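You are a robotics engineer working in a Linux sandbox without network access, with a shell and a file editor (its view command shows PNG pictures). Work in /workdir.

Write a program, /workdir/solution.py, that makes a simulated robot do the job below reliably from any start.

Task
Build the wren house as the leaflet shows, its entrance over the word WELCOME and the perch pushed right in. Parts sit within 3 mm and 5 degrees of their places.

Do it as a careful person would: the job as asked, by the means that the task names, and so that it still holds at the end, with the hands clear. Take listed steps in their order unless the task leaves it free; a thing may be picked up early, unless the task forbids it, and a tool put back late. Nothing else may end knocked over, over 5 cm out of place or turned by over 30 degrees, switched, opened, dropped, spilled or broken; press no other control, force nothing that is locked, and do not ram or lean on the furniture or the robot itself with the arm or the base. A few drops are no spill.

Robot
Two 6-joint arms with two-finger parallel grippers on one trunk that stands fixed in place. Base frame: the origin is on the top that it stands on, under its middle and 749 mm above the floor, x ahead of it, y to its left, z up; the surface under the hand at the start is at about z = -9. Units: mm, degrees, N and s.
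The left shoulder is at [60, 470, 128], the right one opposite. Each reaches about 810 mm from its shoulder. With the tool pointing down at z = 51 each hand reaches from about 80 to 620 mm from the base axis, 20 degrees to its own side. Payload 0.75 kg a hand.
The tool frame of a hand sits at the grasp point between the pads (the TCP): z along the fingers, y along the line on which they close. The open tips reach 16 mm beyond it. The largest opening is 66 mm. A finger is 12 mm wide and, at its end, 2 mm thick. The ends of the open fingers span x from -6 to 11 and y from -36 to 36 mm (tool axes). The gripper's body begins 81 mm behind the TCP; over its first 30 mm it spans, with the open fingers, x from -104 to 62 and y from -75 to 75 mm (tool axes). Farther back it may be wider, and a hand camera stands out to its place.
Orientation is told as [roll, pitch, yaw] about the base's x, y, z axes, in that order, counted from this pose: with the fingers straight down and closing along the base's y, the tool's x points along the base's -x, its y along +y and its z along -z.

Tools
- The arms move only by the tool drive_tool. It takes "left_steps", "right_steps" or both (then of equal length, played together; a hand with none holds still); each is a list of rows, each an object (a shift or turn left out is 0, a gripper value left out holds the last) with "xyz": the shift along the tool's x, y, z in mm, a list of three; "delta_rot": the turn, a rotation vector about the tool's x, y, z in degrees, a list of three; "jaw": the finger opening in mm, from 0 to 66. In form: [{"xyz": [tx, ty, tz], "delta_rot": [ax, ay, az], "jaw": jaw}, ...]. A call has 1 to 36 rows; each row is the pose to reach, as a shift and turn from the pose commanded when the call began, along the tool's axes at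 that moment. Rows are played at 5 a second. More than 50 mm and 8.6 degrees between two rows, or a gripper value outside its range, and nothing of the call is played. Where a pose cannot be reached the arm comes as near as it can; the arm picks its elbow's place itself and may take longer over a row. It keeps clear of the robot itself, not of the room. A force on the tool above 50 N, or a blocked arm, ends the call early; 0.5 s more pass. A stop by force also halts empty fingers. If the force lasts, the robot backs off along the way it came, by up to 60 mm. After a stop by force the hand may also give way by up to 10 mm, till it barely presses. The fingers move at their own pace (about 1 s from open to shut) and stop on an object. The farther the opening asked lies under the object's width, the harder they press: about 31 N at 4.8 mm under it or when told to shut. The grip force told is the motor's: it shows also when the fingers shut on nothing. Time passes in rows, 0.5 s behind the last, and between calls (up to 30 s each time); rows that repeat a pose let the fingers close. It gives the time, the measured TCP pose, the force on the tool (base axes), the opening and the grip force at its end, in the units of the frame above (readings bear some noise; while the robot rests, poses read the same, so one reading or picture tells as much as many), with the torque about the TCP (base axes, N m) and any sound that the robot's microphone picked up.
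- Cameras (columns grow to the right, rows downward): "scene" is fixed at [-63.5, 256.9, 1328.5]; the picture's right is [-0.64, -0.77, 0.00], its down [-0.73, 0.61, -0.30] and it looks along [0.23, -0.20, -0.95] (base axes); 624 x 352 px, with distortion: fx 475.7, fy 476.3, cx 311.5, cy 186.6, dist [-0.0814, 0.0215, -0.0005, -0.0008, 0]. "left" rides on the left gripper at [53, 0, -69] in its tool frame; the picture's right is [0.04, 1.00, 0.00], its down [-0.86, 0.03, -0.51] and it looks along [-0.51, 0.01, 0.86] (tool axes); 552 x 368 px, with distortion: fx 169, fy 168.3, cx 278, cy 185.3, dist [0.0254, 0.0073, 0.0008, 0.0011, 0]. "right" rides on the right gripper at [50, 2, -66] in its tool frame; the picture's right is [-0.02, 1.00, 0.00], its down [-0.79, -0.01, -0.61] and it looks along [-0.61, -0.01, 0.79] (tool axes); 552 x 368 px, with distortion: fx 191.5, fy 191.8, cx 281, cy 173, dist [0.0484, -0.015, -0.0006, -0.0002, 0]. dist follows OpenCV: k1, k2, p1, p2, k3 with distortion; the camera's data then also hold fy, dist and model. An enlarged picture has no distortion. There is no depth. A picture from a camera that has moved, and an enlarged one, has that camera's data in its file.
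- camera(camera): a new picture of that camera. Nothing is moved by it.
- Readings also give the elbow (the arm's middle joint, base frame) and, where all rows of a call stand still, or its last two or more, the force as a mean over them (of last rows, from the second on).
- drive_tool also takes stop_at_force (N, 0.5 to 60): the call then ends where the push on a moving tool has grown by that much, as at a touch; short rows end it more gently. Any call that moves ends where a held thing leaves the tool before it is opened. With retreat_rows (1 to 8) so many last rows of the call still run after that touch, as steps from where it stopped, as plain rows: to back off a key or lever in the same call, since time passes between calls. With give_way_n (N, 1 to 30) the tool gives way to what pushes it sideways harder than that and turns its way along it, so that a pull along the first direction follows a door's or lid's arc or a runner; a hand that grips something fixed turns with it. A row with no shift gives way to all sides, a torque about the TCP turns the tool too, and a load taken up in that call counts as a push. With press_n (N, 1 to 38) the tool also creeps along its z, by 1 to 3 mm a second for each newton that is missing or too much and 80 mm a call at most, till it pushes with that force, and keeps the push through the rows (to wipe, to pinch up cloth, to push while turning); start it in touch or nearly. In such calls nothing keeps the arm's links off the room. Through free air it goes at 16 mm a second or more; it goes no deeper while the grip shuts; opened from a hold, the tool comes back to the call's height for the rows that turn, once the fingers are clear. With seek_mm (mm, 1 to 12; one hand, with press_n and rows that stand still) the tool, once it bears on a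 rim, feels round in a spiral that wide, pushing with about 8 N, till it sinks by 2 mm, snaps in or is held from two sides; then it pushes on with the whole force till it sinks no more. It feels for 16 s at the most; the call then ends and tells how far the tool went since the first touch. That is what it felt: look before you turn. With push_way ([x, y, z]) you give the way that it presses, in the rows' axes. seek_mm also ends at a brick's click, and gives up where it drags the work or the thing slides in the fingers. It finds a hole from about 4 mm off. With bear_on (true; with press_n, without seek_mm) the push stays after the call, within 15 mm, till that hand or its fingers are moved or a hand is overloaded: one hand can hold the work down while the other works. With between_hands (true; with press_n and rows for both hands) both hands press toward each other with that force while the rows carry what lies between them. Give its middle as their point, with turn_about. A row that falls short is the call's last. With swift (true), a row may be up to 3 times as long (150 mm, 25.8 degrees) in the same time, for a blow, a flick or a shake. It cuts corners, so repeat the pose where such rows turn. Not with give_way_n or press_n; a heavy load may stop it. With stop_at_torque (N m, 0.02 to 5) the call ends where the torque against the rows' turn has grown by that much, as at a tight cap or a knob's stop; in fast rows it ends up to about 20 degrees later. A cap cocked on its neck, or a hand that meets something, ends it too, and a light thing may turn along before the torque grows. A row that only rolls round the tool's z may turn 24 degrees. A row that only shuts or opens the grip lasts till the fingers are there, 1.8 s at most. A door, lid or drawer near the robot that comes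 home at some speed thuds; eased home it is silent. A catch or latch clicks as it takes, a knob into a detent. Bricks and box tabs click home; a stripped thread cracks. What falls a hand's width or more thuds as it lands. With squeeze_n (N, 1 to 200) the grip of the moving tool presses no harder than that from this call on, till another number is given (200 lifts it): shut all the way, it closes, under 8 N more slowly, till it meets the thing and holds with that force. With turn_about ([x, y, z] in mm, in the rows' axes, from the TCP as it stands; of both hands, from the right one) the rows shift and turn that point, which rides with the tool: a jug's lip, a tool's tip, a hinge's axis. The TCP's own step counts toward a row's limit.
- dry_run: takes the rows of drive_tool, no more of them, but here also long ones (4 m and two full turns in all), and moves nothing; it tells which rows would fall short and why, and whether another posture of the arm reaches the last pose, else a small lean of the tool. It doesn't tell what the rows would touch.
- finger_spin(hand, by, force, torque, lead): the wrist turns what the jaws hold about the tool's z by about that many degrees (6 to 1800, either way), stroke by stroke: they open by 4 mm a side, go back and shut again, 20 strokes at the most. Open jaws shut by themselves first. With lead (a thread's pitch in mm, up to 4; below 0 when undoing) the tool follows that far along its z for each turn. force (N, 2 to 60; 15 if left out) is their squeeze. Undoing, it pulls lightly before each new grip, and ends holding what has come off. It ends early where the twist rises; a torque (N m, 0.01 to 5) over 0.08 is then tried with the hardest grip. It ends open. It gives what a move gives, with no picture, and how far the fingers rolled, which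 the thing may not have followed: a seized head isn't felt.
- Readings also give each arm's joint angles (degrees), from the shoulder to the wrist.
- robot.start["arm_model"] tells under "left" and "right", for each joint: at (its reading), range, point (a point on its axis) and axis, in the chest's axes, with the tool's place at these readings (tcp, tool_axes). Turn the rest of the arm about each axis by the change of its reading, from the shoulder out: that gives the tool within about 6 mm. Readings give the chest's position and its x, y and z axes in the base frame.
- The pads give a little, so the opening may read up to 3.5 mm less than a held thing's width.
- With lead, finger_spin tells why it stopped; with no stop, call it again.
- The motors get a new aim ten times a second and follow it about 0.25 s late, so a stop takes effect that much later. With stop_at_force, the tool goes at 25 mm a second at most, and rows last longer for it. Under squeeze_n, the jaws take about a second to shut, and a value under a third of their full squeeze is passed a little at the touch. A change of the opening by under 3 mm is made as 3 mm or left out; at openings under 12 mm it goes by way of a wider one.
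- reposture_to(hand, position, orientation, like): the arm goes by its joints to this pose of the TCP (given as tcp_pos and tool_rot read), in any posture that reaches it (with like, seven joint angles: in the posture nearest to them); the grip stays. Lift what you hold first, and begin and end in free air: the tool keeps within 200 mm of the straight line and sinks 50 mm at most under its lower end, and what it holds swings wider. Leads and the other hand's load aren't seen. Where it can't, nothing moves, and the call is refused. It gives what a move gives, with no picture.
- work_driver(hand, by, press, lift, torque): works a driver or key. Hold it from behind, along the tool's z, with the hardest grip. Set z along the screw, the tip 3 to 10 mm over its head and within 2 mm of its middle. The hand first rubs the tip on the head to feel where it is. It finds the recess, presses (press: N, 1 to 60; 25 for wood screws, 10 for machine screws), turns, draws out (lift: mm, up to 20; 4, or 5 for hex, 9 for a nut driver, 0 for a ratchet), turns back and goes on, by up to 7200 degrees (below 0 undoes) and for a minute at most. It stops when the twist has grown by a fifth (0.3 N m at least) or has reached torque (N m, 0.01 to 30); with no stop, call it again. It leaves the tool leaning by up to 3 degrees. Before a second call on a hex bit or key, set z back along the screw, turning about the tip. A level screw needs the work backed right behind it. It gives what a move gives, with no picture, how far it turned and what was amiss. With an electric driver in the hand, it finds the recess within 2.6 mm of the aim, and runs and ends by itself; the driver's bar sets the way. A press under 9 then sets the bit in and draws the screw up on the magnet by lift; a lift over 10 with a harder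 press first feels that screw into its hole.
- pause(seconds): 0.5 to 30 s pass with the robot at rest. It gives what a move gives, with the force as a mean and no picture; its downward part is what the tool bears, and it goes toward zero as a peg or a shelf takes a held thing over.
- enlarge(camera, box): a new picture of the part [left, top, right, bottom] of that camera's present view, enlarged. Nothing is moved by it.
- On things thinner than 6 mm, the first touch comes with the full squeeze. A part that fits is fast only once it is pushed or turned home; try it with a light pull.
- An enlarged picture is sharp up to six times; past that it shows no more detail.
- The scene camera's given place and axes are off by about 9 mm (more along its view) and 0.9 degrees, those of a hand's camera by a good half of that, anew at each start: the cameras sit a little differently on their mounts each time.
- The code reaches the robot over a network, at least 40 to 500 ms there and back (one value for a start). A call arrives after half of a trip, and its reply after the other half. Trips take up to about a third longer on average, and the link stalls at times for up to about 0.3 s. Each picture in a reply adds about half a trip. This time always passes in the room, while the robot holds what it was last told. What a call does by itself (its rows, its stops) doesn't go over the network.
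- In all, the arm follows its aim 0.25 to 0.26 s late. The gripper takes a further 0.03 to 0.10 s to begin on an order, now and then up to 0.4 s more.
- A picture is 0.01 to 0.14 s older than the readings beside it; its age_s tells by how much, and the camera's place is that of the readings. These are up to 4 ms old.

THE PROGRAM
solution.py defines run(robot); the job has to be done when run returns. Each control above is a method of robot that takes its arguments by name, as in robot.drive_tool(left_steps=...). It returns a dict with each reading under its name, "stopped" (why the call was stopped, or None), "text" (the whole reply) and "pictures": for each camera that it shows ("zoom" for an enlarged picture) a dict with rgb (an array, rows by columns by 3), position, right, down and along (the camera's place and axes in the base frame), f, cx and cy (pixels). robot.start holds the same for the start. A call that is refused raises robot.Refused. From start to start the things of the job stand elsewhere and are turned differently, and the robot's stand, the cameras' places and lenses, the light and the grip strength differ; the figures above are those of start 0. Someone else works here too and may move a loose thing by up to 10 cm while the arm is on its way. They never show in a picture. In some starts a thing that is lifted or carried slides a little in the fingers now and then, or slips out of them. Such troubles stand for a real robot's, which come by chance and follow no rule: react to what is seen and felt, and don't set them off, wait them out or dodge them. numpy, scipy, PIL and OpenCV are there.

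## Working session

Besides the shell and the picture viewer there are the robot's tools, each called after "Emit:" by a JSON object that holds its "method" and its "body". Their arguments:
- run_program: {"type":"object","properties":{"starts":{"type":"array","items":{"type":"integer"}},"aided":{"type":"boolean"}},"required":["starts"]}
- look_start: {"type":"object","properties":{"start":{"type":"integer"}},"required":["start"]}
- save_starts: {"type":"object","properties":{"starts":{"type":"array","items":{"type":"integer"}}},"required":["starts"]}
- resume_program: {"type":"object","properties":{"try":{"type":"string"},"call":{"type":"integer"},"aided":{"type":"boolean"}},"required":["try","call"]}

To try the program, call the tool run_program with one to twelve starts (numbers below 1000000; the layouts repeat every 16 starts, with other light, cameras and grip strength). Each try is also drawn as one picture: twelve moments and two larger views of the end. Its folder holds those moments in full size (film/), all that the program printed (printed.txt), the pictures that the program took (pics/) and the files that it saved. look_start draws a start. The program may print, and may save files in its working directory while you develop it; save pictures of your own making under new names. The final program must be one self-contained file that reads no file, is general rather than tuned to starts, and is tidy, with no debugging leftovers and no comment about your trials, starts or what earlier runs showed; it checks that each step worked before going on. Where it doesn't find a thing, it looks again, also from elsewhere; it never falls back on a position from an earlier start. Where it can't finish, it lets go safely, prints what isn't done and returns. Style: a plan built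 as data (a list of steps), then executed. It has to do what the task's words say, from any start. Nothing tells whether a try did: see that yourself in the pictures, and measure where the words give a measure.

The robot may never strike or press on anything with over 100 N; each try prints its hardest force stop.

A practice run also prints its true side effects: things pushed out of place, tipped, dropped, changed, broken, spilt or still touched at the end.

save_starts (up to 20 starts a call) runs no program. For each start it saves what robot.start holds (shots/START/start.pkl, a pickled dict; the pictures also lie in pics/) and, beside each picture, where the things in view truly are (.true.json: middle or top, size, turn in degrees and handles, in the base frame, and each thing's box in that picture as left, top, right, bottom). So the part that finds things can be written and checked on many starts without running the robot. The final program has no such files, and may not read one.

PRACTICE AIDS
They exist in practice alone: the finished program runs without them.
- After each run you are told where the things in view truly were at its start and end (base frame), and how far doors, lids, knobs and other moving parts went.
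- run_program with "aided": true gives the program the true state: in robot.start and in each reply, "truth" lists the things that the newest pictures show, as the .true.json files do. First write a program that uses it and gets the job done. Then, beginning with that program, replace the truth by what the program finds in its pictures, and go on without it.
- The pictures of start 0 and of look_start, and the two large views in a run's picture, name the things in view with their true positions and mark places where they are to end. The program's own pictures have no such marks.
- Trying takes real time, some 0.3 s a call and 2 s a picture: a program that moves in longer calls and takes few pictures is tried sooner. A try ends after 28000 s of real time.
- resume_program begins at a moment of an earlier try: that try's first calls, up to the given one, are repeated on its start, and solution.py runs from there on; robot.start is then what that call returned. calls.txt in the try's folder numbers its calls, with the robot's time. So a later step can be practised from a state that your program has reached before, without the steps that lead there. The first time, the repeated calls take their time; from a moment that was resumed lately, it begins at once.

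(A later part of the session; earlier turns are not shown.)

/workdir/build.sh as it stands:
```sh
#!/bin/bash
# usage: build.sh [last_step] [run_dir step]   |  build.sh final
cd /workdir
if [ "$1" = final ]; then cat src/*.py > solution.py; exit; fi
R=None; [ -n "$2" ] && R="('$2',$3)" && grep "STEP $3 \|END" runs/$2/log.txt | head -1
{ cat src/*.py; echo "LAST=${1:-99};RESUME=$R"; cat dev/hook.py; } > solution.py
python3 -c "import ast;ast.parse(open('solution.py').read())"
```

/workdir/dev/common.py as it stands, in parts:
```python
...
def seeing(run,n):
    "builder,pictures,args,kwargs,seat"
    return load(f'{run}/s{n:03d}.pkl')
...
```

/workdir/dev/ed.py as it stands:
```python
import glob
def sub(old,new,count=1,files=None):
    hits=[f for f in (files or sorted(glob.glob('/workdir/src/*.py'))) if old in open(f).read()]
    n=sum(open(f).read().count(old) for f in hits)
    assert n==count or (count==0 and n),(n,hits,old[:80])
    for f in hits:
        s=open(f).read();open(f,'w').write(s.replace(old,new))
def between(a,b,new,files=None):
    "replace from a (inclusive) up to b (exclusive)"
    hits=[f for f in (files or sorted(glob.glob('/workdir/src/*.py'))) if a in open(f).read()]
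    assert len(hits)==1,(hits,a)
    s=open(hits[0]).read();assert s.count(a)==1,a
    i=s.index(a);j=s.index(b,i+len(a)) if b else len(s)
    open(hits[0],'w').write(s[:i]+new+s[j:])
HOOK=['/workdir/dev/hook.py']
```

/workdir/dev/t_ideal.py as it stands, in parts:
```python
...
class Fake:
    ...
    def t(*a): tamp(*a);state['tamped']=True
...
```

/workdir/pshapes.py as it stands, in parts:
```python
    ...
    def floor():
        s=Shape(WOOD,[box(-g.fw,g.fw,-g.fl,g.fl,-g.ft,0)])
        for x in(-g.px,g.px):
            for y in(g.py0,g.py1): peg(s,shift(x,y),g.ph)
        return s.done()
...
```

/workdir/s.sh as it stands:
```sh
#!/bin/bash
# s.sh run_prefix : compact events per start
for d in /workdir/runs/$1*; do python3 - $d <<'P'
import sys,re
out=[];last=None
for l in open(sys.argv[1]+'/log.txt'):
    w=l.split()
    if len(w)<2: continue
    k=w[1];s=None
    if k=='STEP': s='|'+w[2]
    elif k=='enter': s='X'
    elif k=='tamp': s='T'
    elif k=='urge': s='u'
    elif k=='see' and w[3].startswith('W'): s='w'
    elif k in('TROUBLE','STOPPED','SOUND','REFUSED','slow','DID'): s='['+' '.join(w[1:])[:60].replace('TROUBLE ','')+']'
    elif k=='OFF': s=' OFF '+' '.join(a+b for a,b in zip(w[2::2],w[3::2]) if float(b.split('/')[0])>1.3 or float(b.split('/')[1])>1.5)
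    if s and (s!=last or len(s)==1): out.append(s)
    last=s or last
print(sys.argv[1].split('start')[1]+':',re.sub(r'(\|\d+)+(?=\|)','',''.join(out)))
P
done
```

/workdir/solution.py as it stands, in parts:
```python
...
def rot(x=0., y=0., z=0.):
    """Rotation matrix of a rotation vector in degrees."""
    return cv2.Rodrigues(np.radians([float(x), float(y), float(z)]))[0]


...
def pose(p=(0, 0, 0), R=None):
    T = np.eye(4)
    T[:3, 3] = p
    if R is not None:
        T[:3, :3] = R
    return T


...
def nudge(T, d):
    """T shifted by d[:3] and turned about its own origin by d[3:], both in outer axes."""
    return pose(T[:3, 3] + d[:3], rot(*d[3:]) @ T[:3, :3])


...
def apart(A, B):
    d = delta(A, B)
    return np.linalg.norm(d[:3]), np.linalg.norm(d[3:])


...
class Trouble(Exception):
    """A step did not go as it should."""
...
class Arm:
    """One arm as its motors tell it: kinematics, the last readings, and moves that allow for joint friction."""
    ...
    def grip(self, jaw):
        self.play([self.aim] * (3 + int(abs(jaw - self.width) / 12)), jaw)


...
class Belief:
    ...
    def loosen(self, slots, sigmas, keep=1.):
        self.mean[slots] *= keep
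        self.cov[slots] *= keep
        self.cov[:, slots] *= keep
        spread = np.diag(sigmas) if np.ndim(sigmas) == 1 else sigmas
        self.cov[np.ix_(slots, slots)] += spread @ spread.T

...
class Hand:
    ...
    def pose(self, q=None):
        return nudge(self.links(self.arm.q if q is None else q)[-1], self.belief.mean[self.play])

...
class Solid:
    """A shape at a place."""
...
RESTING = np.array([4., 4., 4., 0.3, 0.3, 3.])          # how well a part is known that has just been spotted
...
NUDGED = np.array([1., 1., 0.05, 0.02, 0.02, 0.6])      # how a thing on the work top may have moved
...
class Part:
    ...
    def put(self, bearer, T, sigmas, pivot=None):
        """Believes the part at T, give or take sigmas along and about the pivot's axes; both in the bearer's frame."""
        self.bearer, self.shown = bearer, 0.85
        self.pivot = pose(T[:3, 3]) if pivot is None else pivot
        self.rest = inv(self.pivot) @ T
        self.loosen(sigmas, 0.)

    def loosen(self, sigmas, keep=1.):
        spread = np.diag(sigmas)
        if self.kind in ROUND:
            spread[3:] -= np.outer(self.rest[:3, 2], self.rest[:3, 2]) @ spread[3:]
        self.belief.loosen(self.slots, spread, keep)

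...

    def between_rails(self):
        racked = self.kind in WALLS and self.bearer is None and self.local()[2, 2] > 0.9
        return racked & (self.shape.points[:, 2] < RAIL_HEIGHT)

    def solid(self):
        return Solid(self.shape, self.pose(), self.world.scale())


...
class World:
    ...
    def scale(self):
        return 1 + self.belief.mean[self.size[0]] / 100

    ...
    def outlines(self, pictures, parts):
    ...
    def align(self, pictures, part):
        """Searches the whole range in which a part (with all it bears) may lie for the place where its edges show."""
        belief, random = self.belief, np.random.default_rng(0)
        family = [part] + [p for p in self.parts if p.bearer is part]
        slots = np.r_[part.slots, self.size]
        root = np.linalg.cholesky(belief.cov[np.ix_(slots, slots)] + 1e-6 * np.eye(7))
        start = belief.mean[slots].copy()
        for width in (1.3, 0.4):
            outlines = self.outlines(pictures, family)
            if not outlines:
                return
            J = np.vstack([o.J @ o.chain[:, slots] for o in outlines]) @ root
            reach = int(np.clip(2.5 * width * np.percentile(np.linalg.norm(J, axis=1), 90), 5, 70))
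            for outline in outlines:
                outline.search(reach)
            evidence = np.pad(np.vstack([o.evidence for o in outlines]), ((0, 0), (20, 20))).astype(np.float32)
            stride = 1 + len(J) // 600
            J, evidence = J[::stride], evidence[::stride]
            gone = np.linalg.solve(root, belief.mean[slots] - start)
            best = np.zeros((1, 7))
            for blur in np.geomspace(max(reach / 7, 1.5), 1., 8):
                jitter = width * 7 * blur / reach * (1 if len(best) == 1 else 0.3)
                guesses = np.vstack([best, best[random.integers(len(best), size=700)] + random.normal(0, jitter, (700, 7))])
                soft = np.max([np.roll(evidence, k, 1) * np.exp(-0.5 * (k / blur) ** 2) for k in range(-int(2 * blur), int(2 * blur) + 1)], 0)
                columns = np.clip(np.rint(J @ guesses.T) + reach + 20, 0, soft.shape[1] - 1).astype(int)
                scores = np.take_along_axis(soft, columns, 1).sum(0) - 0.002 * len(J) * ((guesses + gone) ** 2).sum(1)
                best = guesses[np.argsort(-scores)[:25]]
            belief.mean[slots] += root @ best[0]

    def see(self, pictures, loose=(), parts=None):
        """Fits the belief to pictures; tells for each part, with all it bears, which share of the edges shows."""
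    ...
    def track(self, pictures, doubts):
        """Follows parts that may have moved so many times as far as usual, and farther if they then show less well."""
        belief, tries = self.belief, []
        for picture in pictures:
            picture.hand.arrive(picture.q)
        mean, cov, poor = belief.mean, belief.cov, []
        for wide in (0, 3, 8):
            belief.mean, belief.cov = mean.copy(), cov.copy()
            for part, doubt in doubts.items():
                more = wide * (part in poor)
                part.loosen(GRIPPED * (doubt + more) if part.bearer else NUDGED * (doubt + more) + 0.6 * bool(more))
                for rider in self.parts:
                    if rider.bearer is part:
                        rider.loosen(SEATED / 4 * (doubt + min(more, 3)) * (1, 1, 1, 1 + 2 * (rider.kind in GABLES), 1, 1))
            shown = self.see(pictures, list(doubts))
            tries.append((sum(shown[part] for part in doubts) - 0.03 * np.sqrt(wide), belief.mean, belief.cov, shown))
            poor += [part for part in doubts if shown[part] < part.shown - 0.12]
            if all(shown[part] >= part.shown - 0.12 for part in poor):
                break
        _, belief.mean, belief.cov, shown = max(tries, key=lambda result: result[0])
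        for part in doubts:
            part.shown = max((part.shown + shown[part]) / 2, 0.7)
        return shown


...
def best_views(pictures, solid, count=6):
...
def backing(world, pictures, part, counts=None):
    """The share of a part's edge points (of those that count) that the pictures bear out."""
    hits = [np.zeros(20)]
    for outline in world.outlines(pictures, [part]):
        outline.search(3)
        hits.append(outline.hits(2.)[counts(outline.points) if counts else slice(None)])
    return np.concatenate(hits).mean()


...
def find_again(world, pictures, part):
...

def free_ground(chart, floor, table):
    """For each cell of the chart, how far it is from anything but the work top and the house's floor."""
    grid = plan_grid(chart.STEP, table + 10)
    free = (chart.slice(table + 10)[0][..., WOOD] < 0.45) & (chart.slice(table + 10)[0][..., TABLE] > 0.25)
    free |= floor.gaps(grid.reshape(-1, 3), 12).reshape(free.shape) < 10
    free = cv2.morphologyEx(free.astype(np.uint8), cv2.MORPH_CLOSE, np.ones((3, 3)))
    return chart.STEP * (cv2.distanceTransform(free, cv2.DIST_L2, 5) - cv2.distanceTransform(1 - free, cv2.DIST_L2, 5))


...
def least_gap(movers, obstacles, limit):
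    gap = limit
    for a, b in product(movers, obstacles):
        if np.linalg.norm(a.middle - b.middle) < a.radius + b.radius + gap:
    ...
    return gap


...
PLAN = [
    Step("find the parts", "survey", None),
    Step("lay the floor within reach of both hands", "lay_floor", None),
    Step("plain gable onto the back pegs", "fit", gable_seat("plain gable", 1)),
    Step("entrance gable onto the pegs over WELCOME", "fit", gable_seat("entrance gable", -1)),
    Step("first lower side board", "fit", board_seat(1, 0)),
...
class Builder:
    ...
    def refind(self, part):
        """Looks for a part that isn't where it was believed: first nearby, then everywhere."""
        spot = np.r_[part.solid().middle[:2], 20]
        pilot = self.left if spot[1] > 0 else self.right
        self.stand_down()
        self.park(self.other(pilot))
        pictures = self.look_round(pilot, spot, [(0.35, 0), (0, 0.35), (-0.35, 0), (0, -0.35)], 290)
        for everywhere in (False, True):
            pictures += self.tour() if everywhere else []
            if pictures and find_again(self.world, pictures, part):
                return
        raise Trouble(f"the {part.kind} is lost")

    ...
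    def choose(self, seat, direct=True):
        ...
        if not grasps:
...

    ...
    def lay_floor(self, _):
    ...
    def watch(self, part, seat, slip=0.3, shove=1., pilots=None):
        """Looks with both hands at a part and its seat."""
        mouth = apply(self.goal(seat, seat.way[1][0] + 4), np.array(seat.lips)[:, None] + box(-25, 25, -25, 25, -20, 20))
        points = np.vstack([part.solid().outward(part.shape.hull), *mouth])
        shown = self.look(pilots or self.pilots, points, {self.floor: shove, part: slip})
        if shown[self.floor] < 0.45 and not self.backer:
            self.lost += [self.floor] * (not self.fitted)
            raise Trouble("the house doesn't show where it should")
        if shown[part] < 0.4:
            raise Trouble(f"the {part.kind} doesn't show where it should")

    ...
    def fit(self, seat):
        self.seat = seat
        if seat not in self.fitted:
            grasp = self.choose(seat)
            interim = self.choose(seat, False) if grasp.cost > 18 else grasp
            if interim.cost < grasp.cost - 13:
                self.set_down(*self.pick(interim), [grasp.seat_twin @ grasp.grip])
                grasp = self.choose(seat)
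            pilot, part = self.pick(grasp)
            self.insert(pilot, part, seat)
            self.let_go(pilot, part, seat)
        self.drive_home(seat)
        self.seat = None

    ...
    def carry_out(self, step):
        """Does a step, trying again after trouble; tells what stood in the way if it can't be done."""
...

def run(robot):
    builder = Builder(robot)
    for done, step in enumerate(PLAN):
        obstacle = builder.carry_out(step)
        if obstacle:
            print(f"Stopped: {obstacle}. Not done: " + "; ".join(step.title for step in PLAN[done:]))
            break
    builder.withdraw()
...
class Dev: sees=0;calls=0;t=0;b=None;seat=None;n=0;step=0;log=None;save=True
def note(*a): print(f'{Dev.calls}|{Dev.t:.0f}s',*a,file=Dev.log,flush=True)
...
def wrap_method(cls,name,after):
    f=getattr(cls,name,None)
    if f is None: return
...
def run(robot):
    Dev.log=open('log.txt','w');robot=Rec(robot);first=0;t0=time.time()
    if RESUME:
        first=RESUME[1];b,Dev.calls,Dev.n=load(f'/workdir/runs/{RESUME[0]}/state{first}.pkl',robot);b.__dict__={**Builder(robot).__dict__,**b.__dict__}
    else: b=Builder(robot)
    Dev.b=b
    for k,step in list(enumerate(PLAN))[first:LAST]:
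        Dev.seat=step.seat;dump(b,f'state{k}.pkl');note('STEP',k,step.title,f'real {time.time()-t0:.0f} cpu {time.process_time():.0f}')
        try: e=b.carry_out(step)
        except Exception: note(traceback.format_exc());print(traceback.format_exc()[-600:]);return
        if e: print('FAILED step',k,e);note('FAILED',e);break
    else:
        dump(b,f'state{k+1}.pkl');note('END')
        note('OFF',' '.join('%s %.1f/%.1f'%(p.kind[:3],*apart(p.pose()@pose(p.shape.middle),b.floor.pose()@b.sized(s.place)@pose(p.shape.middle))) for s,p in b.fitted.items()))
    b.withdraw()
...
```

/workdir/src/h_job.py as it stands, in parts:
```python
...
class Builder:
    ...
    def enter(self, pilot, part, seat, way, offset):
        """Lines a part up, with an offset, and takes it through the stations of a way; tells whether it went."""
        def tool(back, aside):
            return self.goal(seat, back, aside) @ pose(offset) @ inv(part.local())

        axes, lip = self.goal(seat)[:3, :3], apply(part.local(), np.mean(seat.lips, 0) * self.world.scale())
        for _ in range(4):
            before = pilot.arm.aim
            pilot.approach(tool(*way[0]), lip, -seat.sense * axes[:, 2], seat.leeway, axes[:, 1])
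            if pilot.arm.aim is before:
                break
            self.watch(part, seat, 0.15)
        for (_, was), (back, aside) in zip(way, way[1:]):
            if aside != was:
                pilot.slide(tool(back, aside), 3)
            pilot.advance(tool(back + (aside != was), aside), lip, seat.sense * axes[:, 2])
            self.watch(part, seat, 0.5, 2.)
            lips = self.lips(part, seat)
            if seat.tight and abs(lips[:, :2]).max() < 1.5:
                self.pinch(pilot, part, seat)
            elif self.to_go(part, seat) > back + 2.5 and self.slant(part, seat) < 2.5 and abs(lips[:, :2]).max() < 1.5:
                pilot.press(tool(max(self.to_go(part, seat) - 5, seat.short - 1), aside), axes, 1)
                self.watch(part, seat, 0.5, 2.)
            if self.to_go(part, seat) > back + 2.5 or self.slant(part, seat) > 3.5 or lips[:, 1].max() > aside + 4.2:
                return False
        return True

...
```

```bash
cd /workdir/dev; cat > e7.py <<'E'
from ed import *
sub("aside + 4.2","aside + 3.5")
sub('''    def between_rails(self):''','''    def family(self):
        return [self] + [part for part in self.world.parts if part.bearer is self]

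    def between_rails(self):''')
sub('''        family = [part] + [p for p in self.parts if p.bearer is part]
''','')
sub("self.outlines(pictures, family)","self.outlines(pictures, part.family())")
sub('''                for rider in self.parts:
                    if rider.bearer is part:
                        rider.loosen(''','''                for rider in part.family()[1:]:
                    rider.loosen(''')
sub("for outline in world.outlines(pictures, [part]):","for outline in world.outlines(pictures, part.family()):")
sub('''def free_ground(''','''def find_house(world, pictures, floor):
    """Tries the floor, with all that it bears, at all places near the one where it was."""
    start, views, trials = floor.pose(), best_views(pictures[::2], floor.solid(), 3), []
    for x, y, angle in product(range(-90, 91, 30), range(-90, 91, 30), (-25, 0, 25)):
        floor.put(None, nudge(start, np.array([x, y, 0, 0, 0, angle])), NUDGED * 12)
        world.align(views, floor)
        trials.append((backing(world, views, floor), floor.pose()))
    share, T = max(trials, key=lambda trial: trial[0])
    floor.put(None, T if share > 0.55 else start, NUDGED * 3)
    if share > 0.55:
        world.see(pictures)
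    return share > 0.55


def free_ground(''')
sub('''            if pictures and find_again(self.world, pictures, part):''','''            if pictures and (find_house if part.family()[1:] else find_again)(self.world, pictures, part):''')
sub("self.lost += [self.floor] * (not self.fitted)","self.lost.append(self.floor)")
sub('''        self.seat = seat
        if seat not in self.fitted:
''','''        if not self.fitted:
            self.seat = None
            self.lay_floor(None)
        self.seat = seat
        if seat not in self.fitted:
''')
sub('''def run(robot):
    Dev.log=''','''class Inj: drop={};move=set();rows=0;rng=None
_play=Arm.play
def play_inj(a,aims,jaw=None):
    load=Dev.b and [p for p in Dev.b.world.parts if isinstance(p.bearer,Hand) and p.bearer.arm is a]
    if load and jaw is None and Dev.step in Inj.drop:
        n=Inj.drop[Dev.step]
        if n<len(aims):
            del Inj.drop[Dev.step];_play(a,aims[:n+1]);note('INJ drop at',load[0].solid().middle);a.grip(a.width+6);a.grip(0);raise Trouble('left the tool')
        Inj.drop[Dev.step]-=len(aims)
    _play(a,aims,jaw)
Arm.play=play_inj
def inject_move(b,k):
    r=Inj.rng;w=b.world
    p=b.floor if k<0 or k==1 else b.choose(PLAN[k].seat).part
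    T0=p.pose();obs=[q.solid() for q in w.parts if q not in p.family()]+w.fixtures
    for _ in range(300):
        T=nudge(T0,np.r_[r.uniform(30,100)*rot(z=r.uniform(0,360))[0],0,0,r.uniform(-20,20)])
        if least_gap([Solid(p.shape,T,w.scale())],obs,20.)>=20 and 170<T[0,3]<430: break
    p.put(None,T,RESTING/8);note('INJ move',p.kind,T0[:3,3],'believed',T[:3,3])
def true_of(kind):
    return [(np.round(t.get('middle',t.get('top',0))),np.round(t.get('size',0)),t.get('turn')) for t in Dev.truth if kind.split()[-1] in t['name']]
wrap_method(Builder,'refind',lambda r,b,p:FAULTS and note('TRUTH',p.solid().middle,str([t for t in Dev.last.get('truth',[]) if p.kind.split()[-1] in str(t)])[:400]))
def run(robot):
    if FAULTS:
        r=Inj.rng=np.random.default_rng(int(robot.start['pictures']['scene']['rgb'].sum()));exec(FAULTS)
    Dev.log=''',files=HOOK)
sub('''        try: e=b.carry_out(step)
''','''        for m in(k,-k):
            if k and m in Inj.move: inject_move(b,m)
        try: e=b.carry_out(step)
''',files=HOOK)
between("def true_of(","wrap_method(Builder,'refind',lambda r,b,p:FAULTS","",files=HOOK)
E
python3 e7.py; cd ..; sed -i 's/RESUME=\$R"/RESUME=$R;FAULTS=\\"$FAULTS\\""/' build.sh; sed -i "s/'slow','DID'/'slow','DID','INJ'/" s.sh; FAULTS="Inj.drop={int(r.integers(9,13)):r.integers(5,30),13:r.integers(5,30),14:r.integers(5,45)};Inj.move={int(r.choice([1,2,3,4,5,6,7,8])),int(r.choice([9,10,13,14,-2,-3,-9,-13]))}" ./build.sh; grep -n "^LAST" solution.py; cat dev/t_ideal.py | head -30
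cd dev; cat > t18.py <<'E'
from common import *
for n in (30,100,140):
    b,pics,a,k,seat=seeing('030_start30',n);w=b.world;T0=b.floor.pose()
    b.floor.put(None,nudge(T0,np.r_[45,-72,0,0,0,13]),RESTING/8);t=time.time()
    print(len(b.fitted),len(pics),find_house(w,[p for p in pics for _ in (0,1)],b.floor),apart(T0,b.floor.pose()),time.time()-t)
E
python3 t18.py
```

```text
2041:LAST=99;RESUME=None;FAULTS="Inj.drop={int(r.integers(9,13)):r.integers(5,30),13:r.integers(5,30),14:r.integers(5,45)};Inj.move={int(r.choice([1,2,3,4,5,6,7,8])),int(r.choice([9,10,13,14,-2,-3,-9,-13]))}"
"ideal robot: python3 t_ideal.py run/stateK.pkl K"
from common import *
import traceback
class Fake:
    class Refused(Exception): pass
    def __init__(s,b): s.b=b;s.arms={p.arm.side:p.arm for p in b.pilots};s.n=0
    def reply(s,side,T,jaw=None):
        a=s.arms[side];aim=a.ik(T);q=a.q.copy();s.n+=1
        for _ in range(4): q=np.clip(a.q,aim-(a.lead(q,1)-q),aim-(a.lead(q,-1)-q))
        T=a.fk(q);w=a.width if jaw is None else jaw
        if jaw==0: w=s.thick
        return {side+'_tcp_pos':T[:3,3],side+'_tool_rot':Rotation.from_matrix(T[:3,:3]@np.diag([-1.,1,-1])).as_euler('xyz',degrees=True),side+'_gripper_width':w,side+'_joint angles':[0]*7}
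    def drive_tool(s,**kw):
        (k,rows),=kw.items();side=k[:-6];a=s.arms[side]
        return s.reply(side,a.fk(a.aim)@pose(rows[-1]['xyz'],rot(*rows[-1]['delta_rot'])),rows[0].get('jaw'))
    def reposture_to(s,hand,position,orientation,like): return s.reply(hand,hand_pose(position,orientation))
def ideal(b,first,verbose=True):
    r=Fake(b);b.world.robot=r
    for k,v in dict(backer=None,lost=[],shunned=[],reckoned=[],seat=None).items(): b.__dict__.setdefault(k,v)
    for a in r.arms.values(): a.robot=r
    state={'tamped':False}
    def look(pilots,points,doubts):
        for s,p in b.fitted.items():
            if not s.tight or state['tamped']: p.put(b.floor,b.sized(s.place),SEATED)
        return defaultdict(lambda:1.)
    b.look=look;tamp=b.tamp;poke=b.poke;choose=b.choose;out=[]
    def t(*a): tamp(*a);state['tamped']=True
    def pk(pilots,T,touches,jaw,but):
        p,tool=poke(pilots,T,touches,jaw,but);out.append(f"poke:{p.arm.side[0]}{b.awkwardness(p,[tool],jaw,p.obstacles(but,False)):.0f}z{tool[:3,2].round(1)}");return p,tool
    def ch(*a):
2 2 True (np.float64(1.04903698405304), np.float64(0.03399920855377406)) 18.197510242462158
8 1 True (np.float64(1.3843407012011906), np.float64(0.6976468658308742)) 10.007528066635132
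12 2 True (np.float64(0.7004794705404275), np.float64(0.2503667773487791)) 35.52462315559387
```

```bash
cd /workdir && cat build.sh && wc -l src/*.py solution.py && tail -5 solution.py && cat dev/hook.py && cat s.sh l.sh p.sh
```

```text
#!/bin/bash
# usage: build.sh [last_step] [run_dir step]   |  build.sh final
cd /workdir
if [ "$1" = final ]; then cat src/*.py > solution.py; exit; fi
R=None; [ -n "$2" ] && R="('$2',$3)" && grep "STEP $3 \|END" runs/$2/log.txt | head -1
{ cat src/*.py; echo "LAST=${1:-99};RESUME=$R;FAULTS=\"$FAULTS\""; cat dev/hook.py; } > solution.py
python3 -c "import ast;ast.parse(open('solution.py').read())"
   178 src/a_geom.py
    95 src/b_parts.py
   132 src/c_arm.py
    92 src/d_vision.py
   394 src/e_world.py
   291 src/f_survey.py
   158 src/g_plan.py
   700 src/h_job.py
  2154 solution.py
  4194 total
        note('OFF',' '.join('%s %.1f/%.1f'%(p.kind[:3],*apart(p.pose()@pose(p.shape.middle),b.floor.pose()@b.sized(s.place)@pose(p.shape.middle))) for s,p in b.fitted.items()))
    b.withdraw()
def _init(s,*a):
    if Dev.log: note('TROUBLE',*a)
Trouble.__init__=_init


# ======== development hook ========
import pickle,time,io,os,traceback,sys
cv2.setNumThreads(1)
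np.set_printoptions(suppress=True,linewidth=200,precision=1)
class Dev: sees=0;calls=0;t=0;b=None;seat=None;n=0;step=0;log=None;save=True
def note(*a): print(f'{Dev.calls}|{Dev.t:.0f}s',*a,file=Dev.log,flush=True)
class Rec:
    def __init__(s,robot):
        s.r=robot;s.start=robot.start;s.Refused=robot.Refused;s.f=open('rec.pkl','wb');pickle.dump(dict(robot.start),s.f)
    def __getattr__(s,name):
        def call(**kw):
            try: r=getattr(s.r,name)(**kw)
            except s.Refused as e: note('REFUSED',name,str(e)[:200]);raise
            if name=='reposture_to' and r['t']-Dev.t>4: note('slow hop',r['t']-Dev.t)
            Dev.calls+=1;Dev.last=r;Dev.t=r.get('t',Dev.t);pickle.dump((name,kw,{k:v for k,v in r.items() if k!='pictures'}),s.f);s.f.flush()
            if r.get('stopped'): note('STOPPED',r['stopped'])
            for l in r['text'].splitlines():
                if 'sound' in l.lower() or 'heard' in l.lower(): note('SOUND',l[:150])
            return r
        return call
def named():
    d={'c'+k:v for k,v in globals().items() if isinstance(v,type) and v.__module__==Builder.__module__}
    d.update({'s'+k:v for k,v in SHAPES.items()},TR=TRUNK,SH=SHOULDER,LE=LEAFLET);d.update({'p%d'%k:s.seat for k,s in enumerate(PLAN) if s.seat});return d
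def dump(b,f):
    ids={id(v):k for k,v in named().items()};ids[id(Dev.b.world.robot)]='robot'
    p=pickle.Pickler(open(f,'wb'));p.persistent_id=lambda o:ids.get(id(o));p.dump((b,Dev.calls,Dev.n))
def load(f,robot):
    d=named();d['robot']=robot;u=pickle.Unpickler(open(f,'rb'));u.persistent_load=lambda k:d[k];return u.load()
def draw_over(w,pic):
    im=pic.rgb.copy()
    for o in w.outlines([pic],w.parts):
        o.search(3)
        for u,h in zip(o.uv,o.hits()): cv2.circle(im,tuple(np.round(u*16).astype(int)),9,(0,255,255) if h>.5 else (255,0,255),-1,cv2.LINE_AA,4)
    return cv2.resize(im,(552,372))
def wrap_method(cls,name,after):
    f=getattr(cls,name,None)
    if f is None: return
    def g(*a,**k):
        r=f(*a,**k);after(r,*a,**k);return r
    setattr(cls,name,g)
def after_see(r,w,pictures,loose=(),*a,**k):
    Dev.n+=1;s='W'*(Dev.sees-1)+' '.join(f'{p.kind[:5]}={r.get(p,0):.2f}' for p in loose)
    for p in loose:
        if p.bearer is not None and Dev.seat and p.kind==Dev.seat.kind:
            s+=' lips '+' '.join(map(str,Dev.b.lips(p,Dev.seat)))+' ang '+str(rotvec(inv(Dev.b.goal(Dev.seat))@p.pose()))+' d'+str(w.belief.mean[p.slots])
        else: s+=' @'+str(np.r_[p.pose()[:3,3],heading(p.pose())])
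    note('see',Dev.n,' '.join(s.split()).replace('[ ','['))
    if len(pictures)<=2 and Dev.save:
        im=np.hstack([draw_over(w,p) for p in pictures]);cv2.putText(im,str(Dev.n),(4,16),0,.55,(255,255,0),2)
        cv2.imwrite(f'v{Dev.n:03d}.jpg',im[...,::-1],[1,92])
wrap_method(World,'track',after_see)
Picture.__getstate__=lambda s:{**{k:v for k,v in s.__dict__.items() if k not in('smooth','rgb')},'png':cv2.imencode('.png',s.rgb,[cv2.IMWRITE_PNG_COMPRESSION,1])[1]}
def _set(s,d):
    s.__dict__.update(d);s.rgb=cv2.imdecode(s.__dict__.pop('png'),1);s.smooth=cv2.GaussianBlur(s.rgb.astype(np.float32),(0,0),0.8)
Picture.__setstate__=_set
_see=World.track
def see_saved(w,pictures,*a,**k):
    if Dev.save: dump((Dev.b,pictures,a,k,Dev.seat),f's{Dev.n+1:03d}.pkl')
    Dev.sees=0;return _see(w,pictures,*a,**k)
wrap_method(World,'see',lambda *a:setattr(Dev,'sees',Dev.sees+1))
World.track=see_saved
wrap_method(Builder,'choose',lambda g,b,*a,**k:note('grasp',g.pilot.arm.side,round(g.cost,1),'jaw',round(g.jaw),'tip',apply(g.grip,FINGERTIP),'z',g.grip[:3,2],'q',g.pilot.hand.joints_for(b.goal(Dev.seat)@g.seat_twin@g.grip).round()))
wrap_method(Arm,'grip',lambda r,a,j:j==0 and note('grip',a.width))
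wrap_method(Builder,'enter',lambda r,*a:r or note('enter',r))
for _m in('set_down','reckon','refind'): wrap_method(Builder,_m,lambda r,b,p,*a,_m=_m:note('DID',_m,p.pose()[:3].ravel() if _m=='refind' else ''))
wrap_method(Builder,'let_go',lambda *a:note('letgo'))
wrap_method(Builder,'tamp',lambda r,*a:note('tamp'))
wrap_method(Pilot,'press',lambda r,*a:a[-1] and note('urge',a[-1]))
wrap_method(Arm,'lean',lambda r,a,q,f,*k:note(' lean',a.side[0],round(np.linalg.norm(f)),'off',delta(a.fk(q)@pose(FINGERTIP),a.fk(a.q)@pose(FINGERTIP)),'trim',a.trim,'F',np.round(Dev.last[a.side+'_force'])))
class Inj: drop={};move=set();rows=0;rng=None
_play=Arm.play
def play_inj(a,aims,jaw=None):
    load=Dev.b and [p for p in Dev.b.world.parts if isinstance(p.bearer,Hand) and p.bearer.arm is a]
    if load and jaw is None and Dev.step in Inj.drop:
        n=Inj.drop[Dev.step]
        if n<len(aims):
            del Inj.drop[Dev.step];_play(a,aims[:n+1]);note('INJ drop at',load[0].solid().middle);a.grip(a.width+6);a.grip(0);raise Trouble('left the tool')
        Inj.drop[Dev.step]-=len(aims)
    _play(a,aims,jaw)
Arm.play=play_inj
def inject_move(b,k):
    r=Inj.rng;w=b.world
    p=b.floor if k<0 or k==1 else b.choose(PLAN[k].seat).part
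    T0=p.pose();obs=[q.solid() for q in w.parts if q not in p.family()]+w.fixtures
    for _ in range(300):
        T=nudge(T0,np.r_[r.uniform(30,100)*rot(z=r.uniform(0,360))[0],0,0,r.uniform(-20,20)])
        if least_gap([Solid(p.shape,T,w.scale())],obs,20.)>=20 and 170<T[0,3]<430: break
    p.put(None,T,RESTING/8);note('INJ move',p.kind,T0[:3,3],'believed',T[:3,3])
wrap_method(Builder,'refind',lambda r,b,p:FAULTS and note('TRUTH',p.solid().middle,str([t for t in Dev.last.get('truth',[]) if p.kind.split()[-1] in str(t)])[:400]))
def run(robot):
    if FAULTS:
        r=Inj.rng=np.random.default_rng(int(robot.start['pictures']['scene']['rgb'].sum()));exec(FAULTS)
    Dev.log=open('log.txt','w');robot=Rec(robot);first=0;t0=time.time()
    if RESUME:
        first=RESUME[1];b,Dev.calls,Dev.n=load(f'/workdir/runs/{RESUME[0]}/state{first}.pkl',robot);b.__dict__={**Builder(robot).__dict__,**b.__dict__}
    else: b=Builder(robot)
    Dev.b=b
    for k,step in list(enumerate(PLAN))[first:LAST]:
        Dev.seat=step.seat;dump(b,f'state{k}.pkl');note('STEP',k,step.title,f'real {time.time()-t0:.0f} cpu {time.process_time():.0f}')
        for m in(k,-k):
            if k and m in Inj.move: inject_move(b,m)
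        try: e=b.carry_out(step)
        except Exception: note(traceback.format_exc());print(traceback.format_exc()[-600:]);return
        if e: print('FAILED step',k,e);note('FAILED',e);break
    else:
        dump(b,f'state{k+1}.pkl');note('END')
        note('OFF',' '.join('%s %.1f/%.1f'%(p.kind[:3],*apart(p.pose()@pose(p.shape.middle),b.floor.pose()@b.sized(s.place)@pose(p.shape.middle))) for s,p in b.fitted.items()))
    b.withdraw()
def _init(s,*a):
    if Dev.log: note('TROUBLE',*a)
Trouble.__init__=_init
#!/bin/bash
# s.sh run_prefix : compact events per start
for d in /workdir/runs/$1*; do python3 - $d <<'P'
import sys,re
out=[];last=None
for l in open(sys.argv[1]+'/log.txt'):
    w=l.split()
    if len(w)<2: continue
    k=w[1];s=None
    if k=='STEP': s='|'+w[2]
    elif k=='enter': s='X'
    elif k=='tamp': s='T'
    elif k=='urge': s='u'
    elif k=='see' and w[3].startswith('W'): s='w'
    elif k in('TROUBLE','STOPPED','SOUND','REFUSED','slow','DID','INJ'): s='['+' '.join(w[1:])[:60].replace('TROUBLE ','')+']'
    elif k=='OFF': s=' OFF '+' '.join(a+b for a,b in zip(w[2::2],w[3::2]) if float(b.split('/')[0])>1.3 or float(b.split('/')[1])>1.5)
    if s and (s!=last or len(s)==1): out.append(s)
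    last=s or last
print(sys.argv[1].split('start')[1]+':',re.sub(r'(\|\d+)+(?=\|)','',''.join(out)))
P
done
#!/bin/bash
# l.sh run from_step [to_step]
sed -n "/STEP $2 /,/STEP ${3:-99} /p" /workdir/runs/$1/log.txt | sed 's/@\[[^]]*\] lips//; s/|[0-9]*s//; s/ see / #/; s/floor=0/F/' | cut -c1-${W:-130}
#!/bin/bash
# p.sh run : pinch log, one line a round
python3 - $1 <<'P'
import sys,re
L=open(f'/workdir/runs/{sys.argv[1]}/log.txt').read().split('STEP 14')[1].splitlines();row=''
for l in L:
    l=' '.join(l.split()[1:]).replace('[ ','[').replace(' ]',']')
    m=re.match(r'lean (.) (\d+) off \[(\S+) (\S+) (\S+) .* F (.*)',l)
    if m: row+=f'{m[1]}{m[2]} {m[3]},{m[5]} F{m[6].replace(".","")} ';continue
    m=re.search(r'lips \[\S+ \S+ (\S+)\] ang \[(\S+ \S+) \S+ (d.*)',l)
    if row and m: print(row,'go',m[1],'ang',m[2],' '.join(m[3].split()[:3:2]));row=''
    elif not l.startswith(('see','OFF')): print(l[:100])
print([l for l in L if ' see ' in l][-1].split('lips')[-1][:45])
P
```

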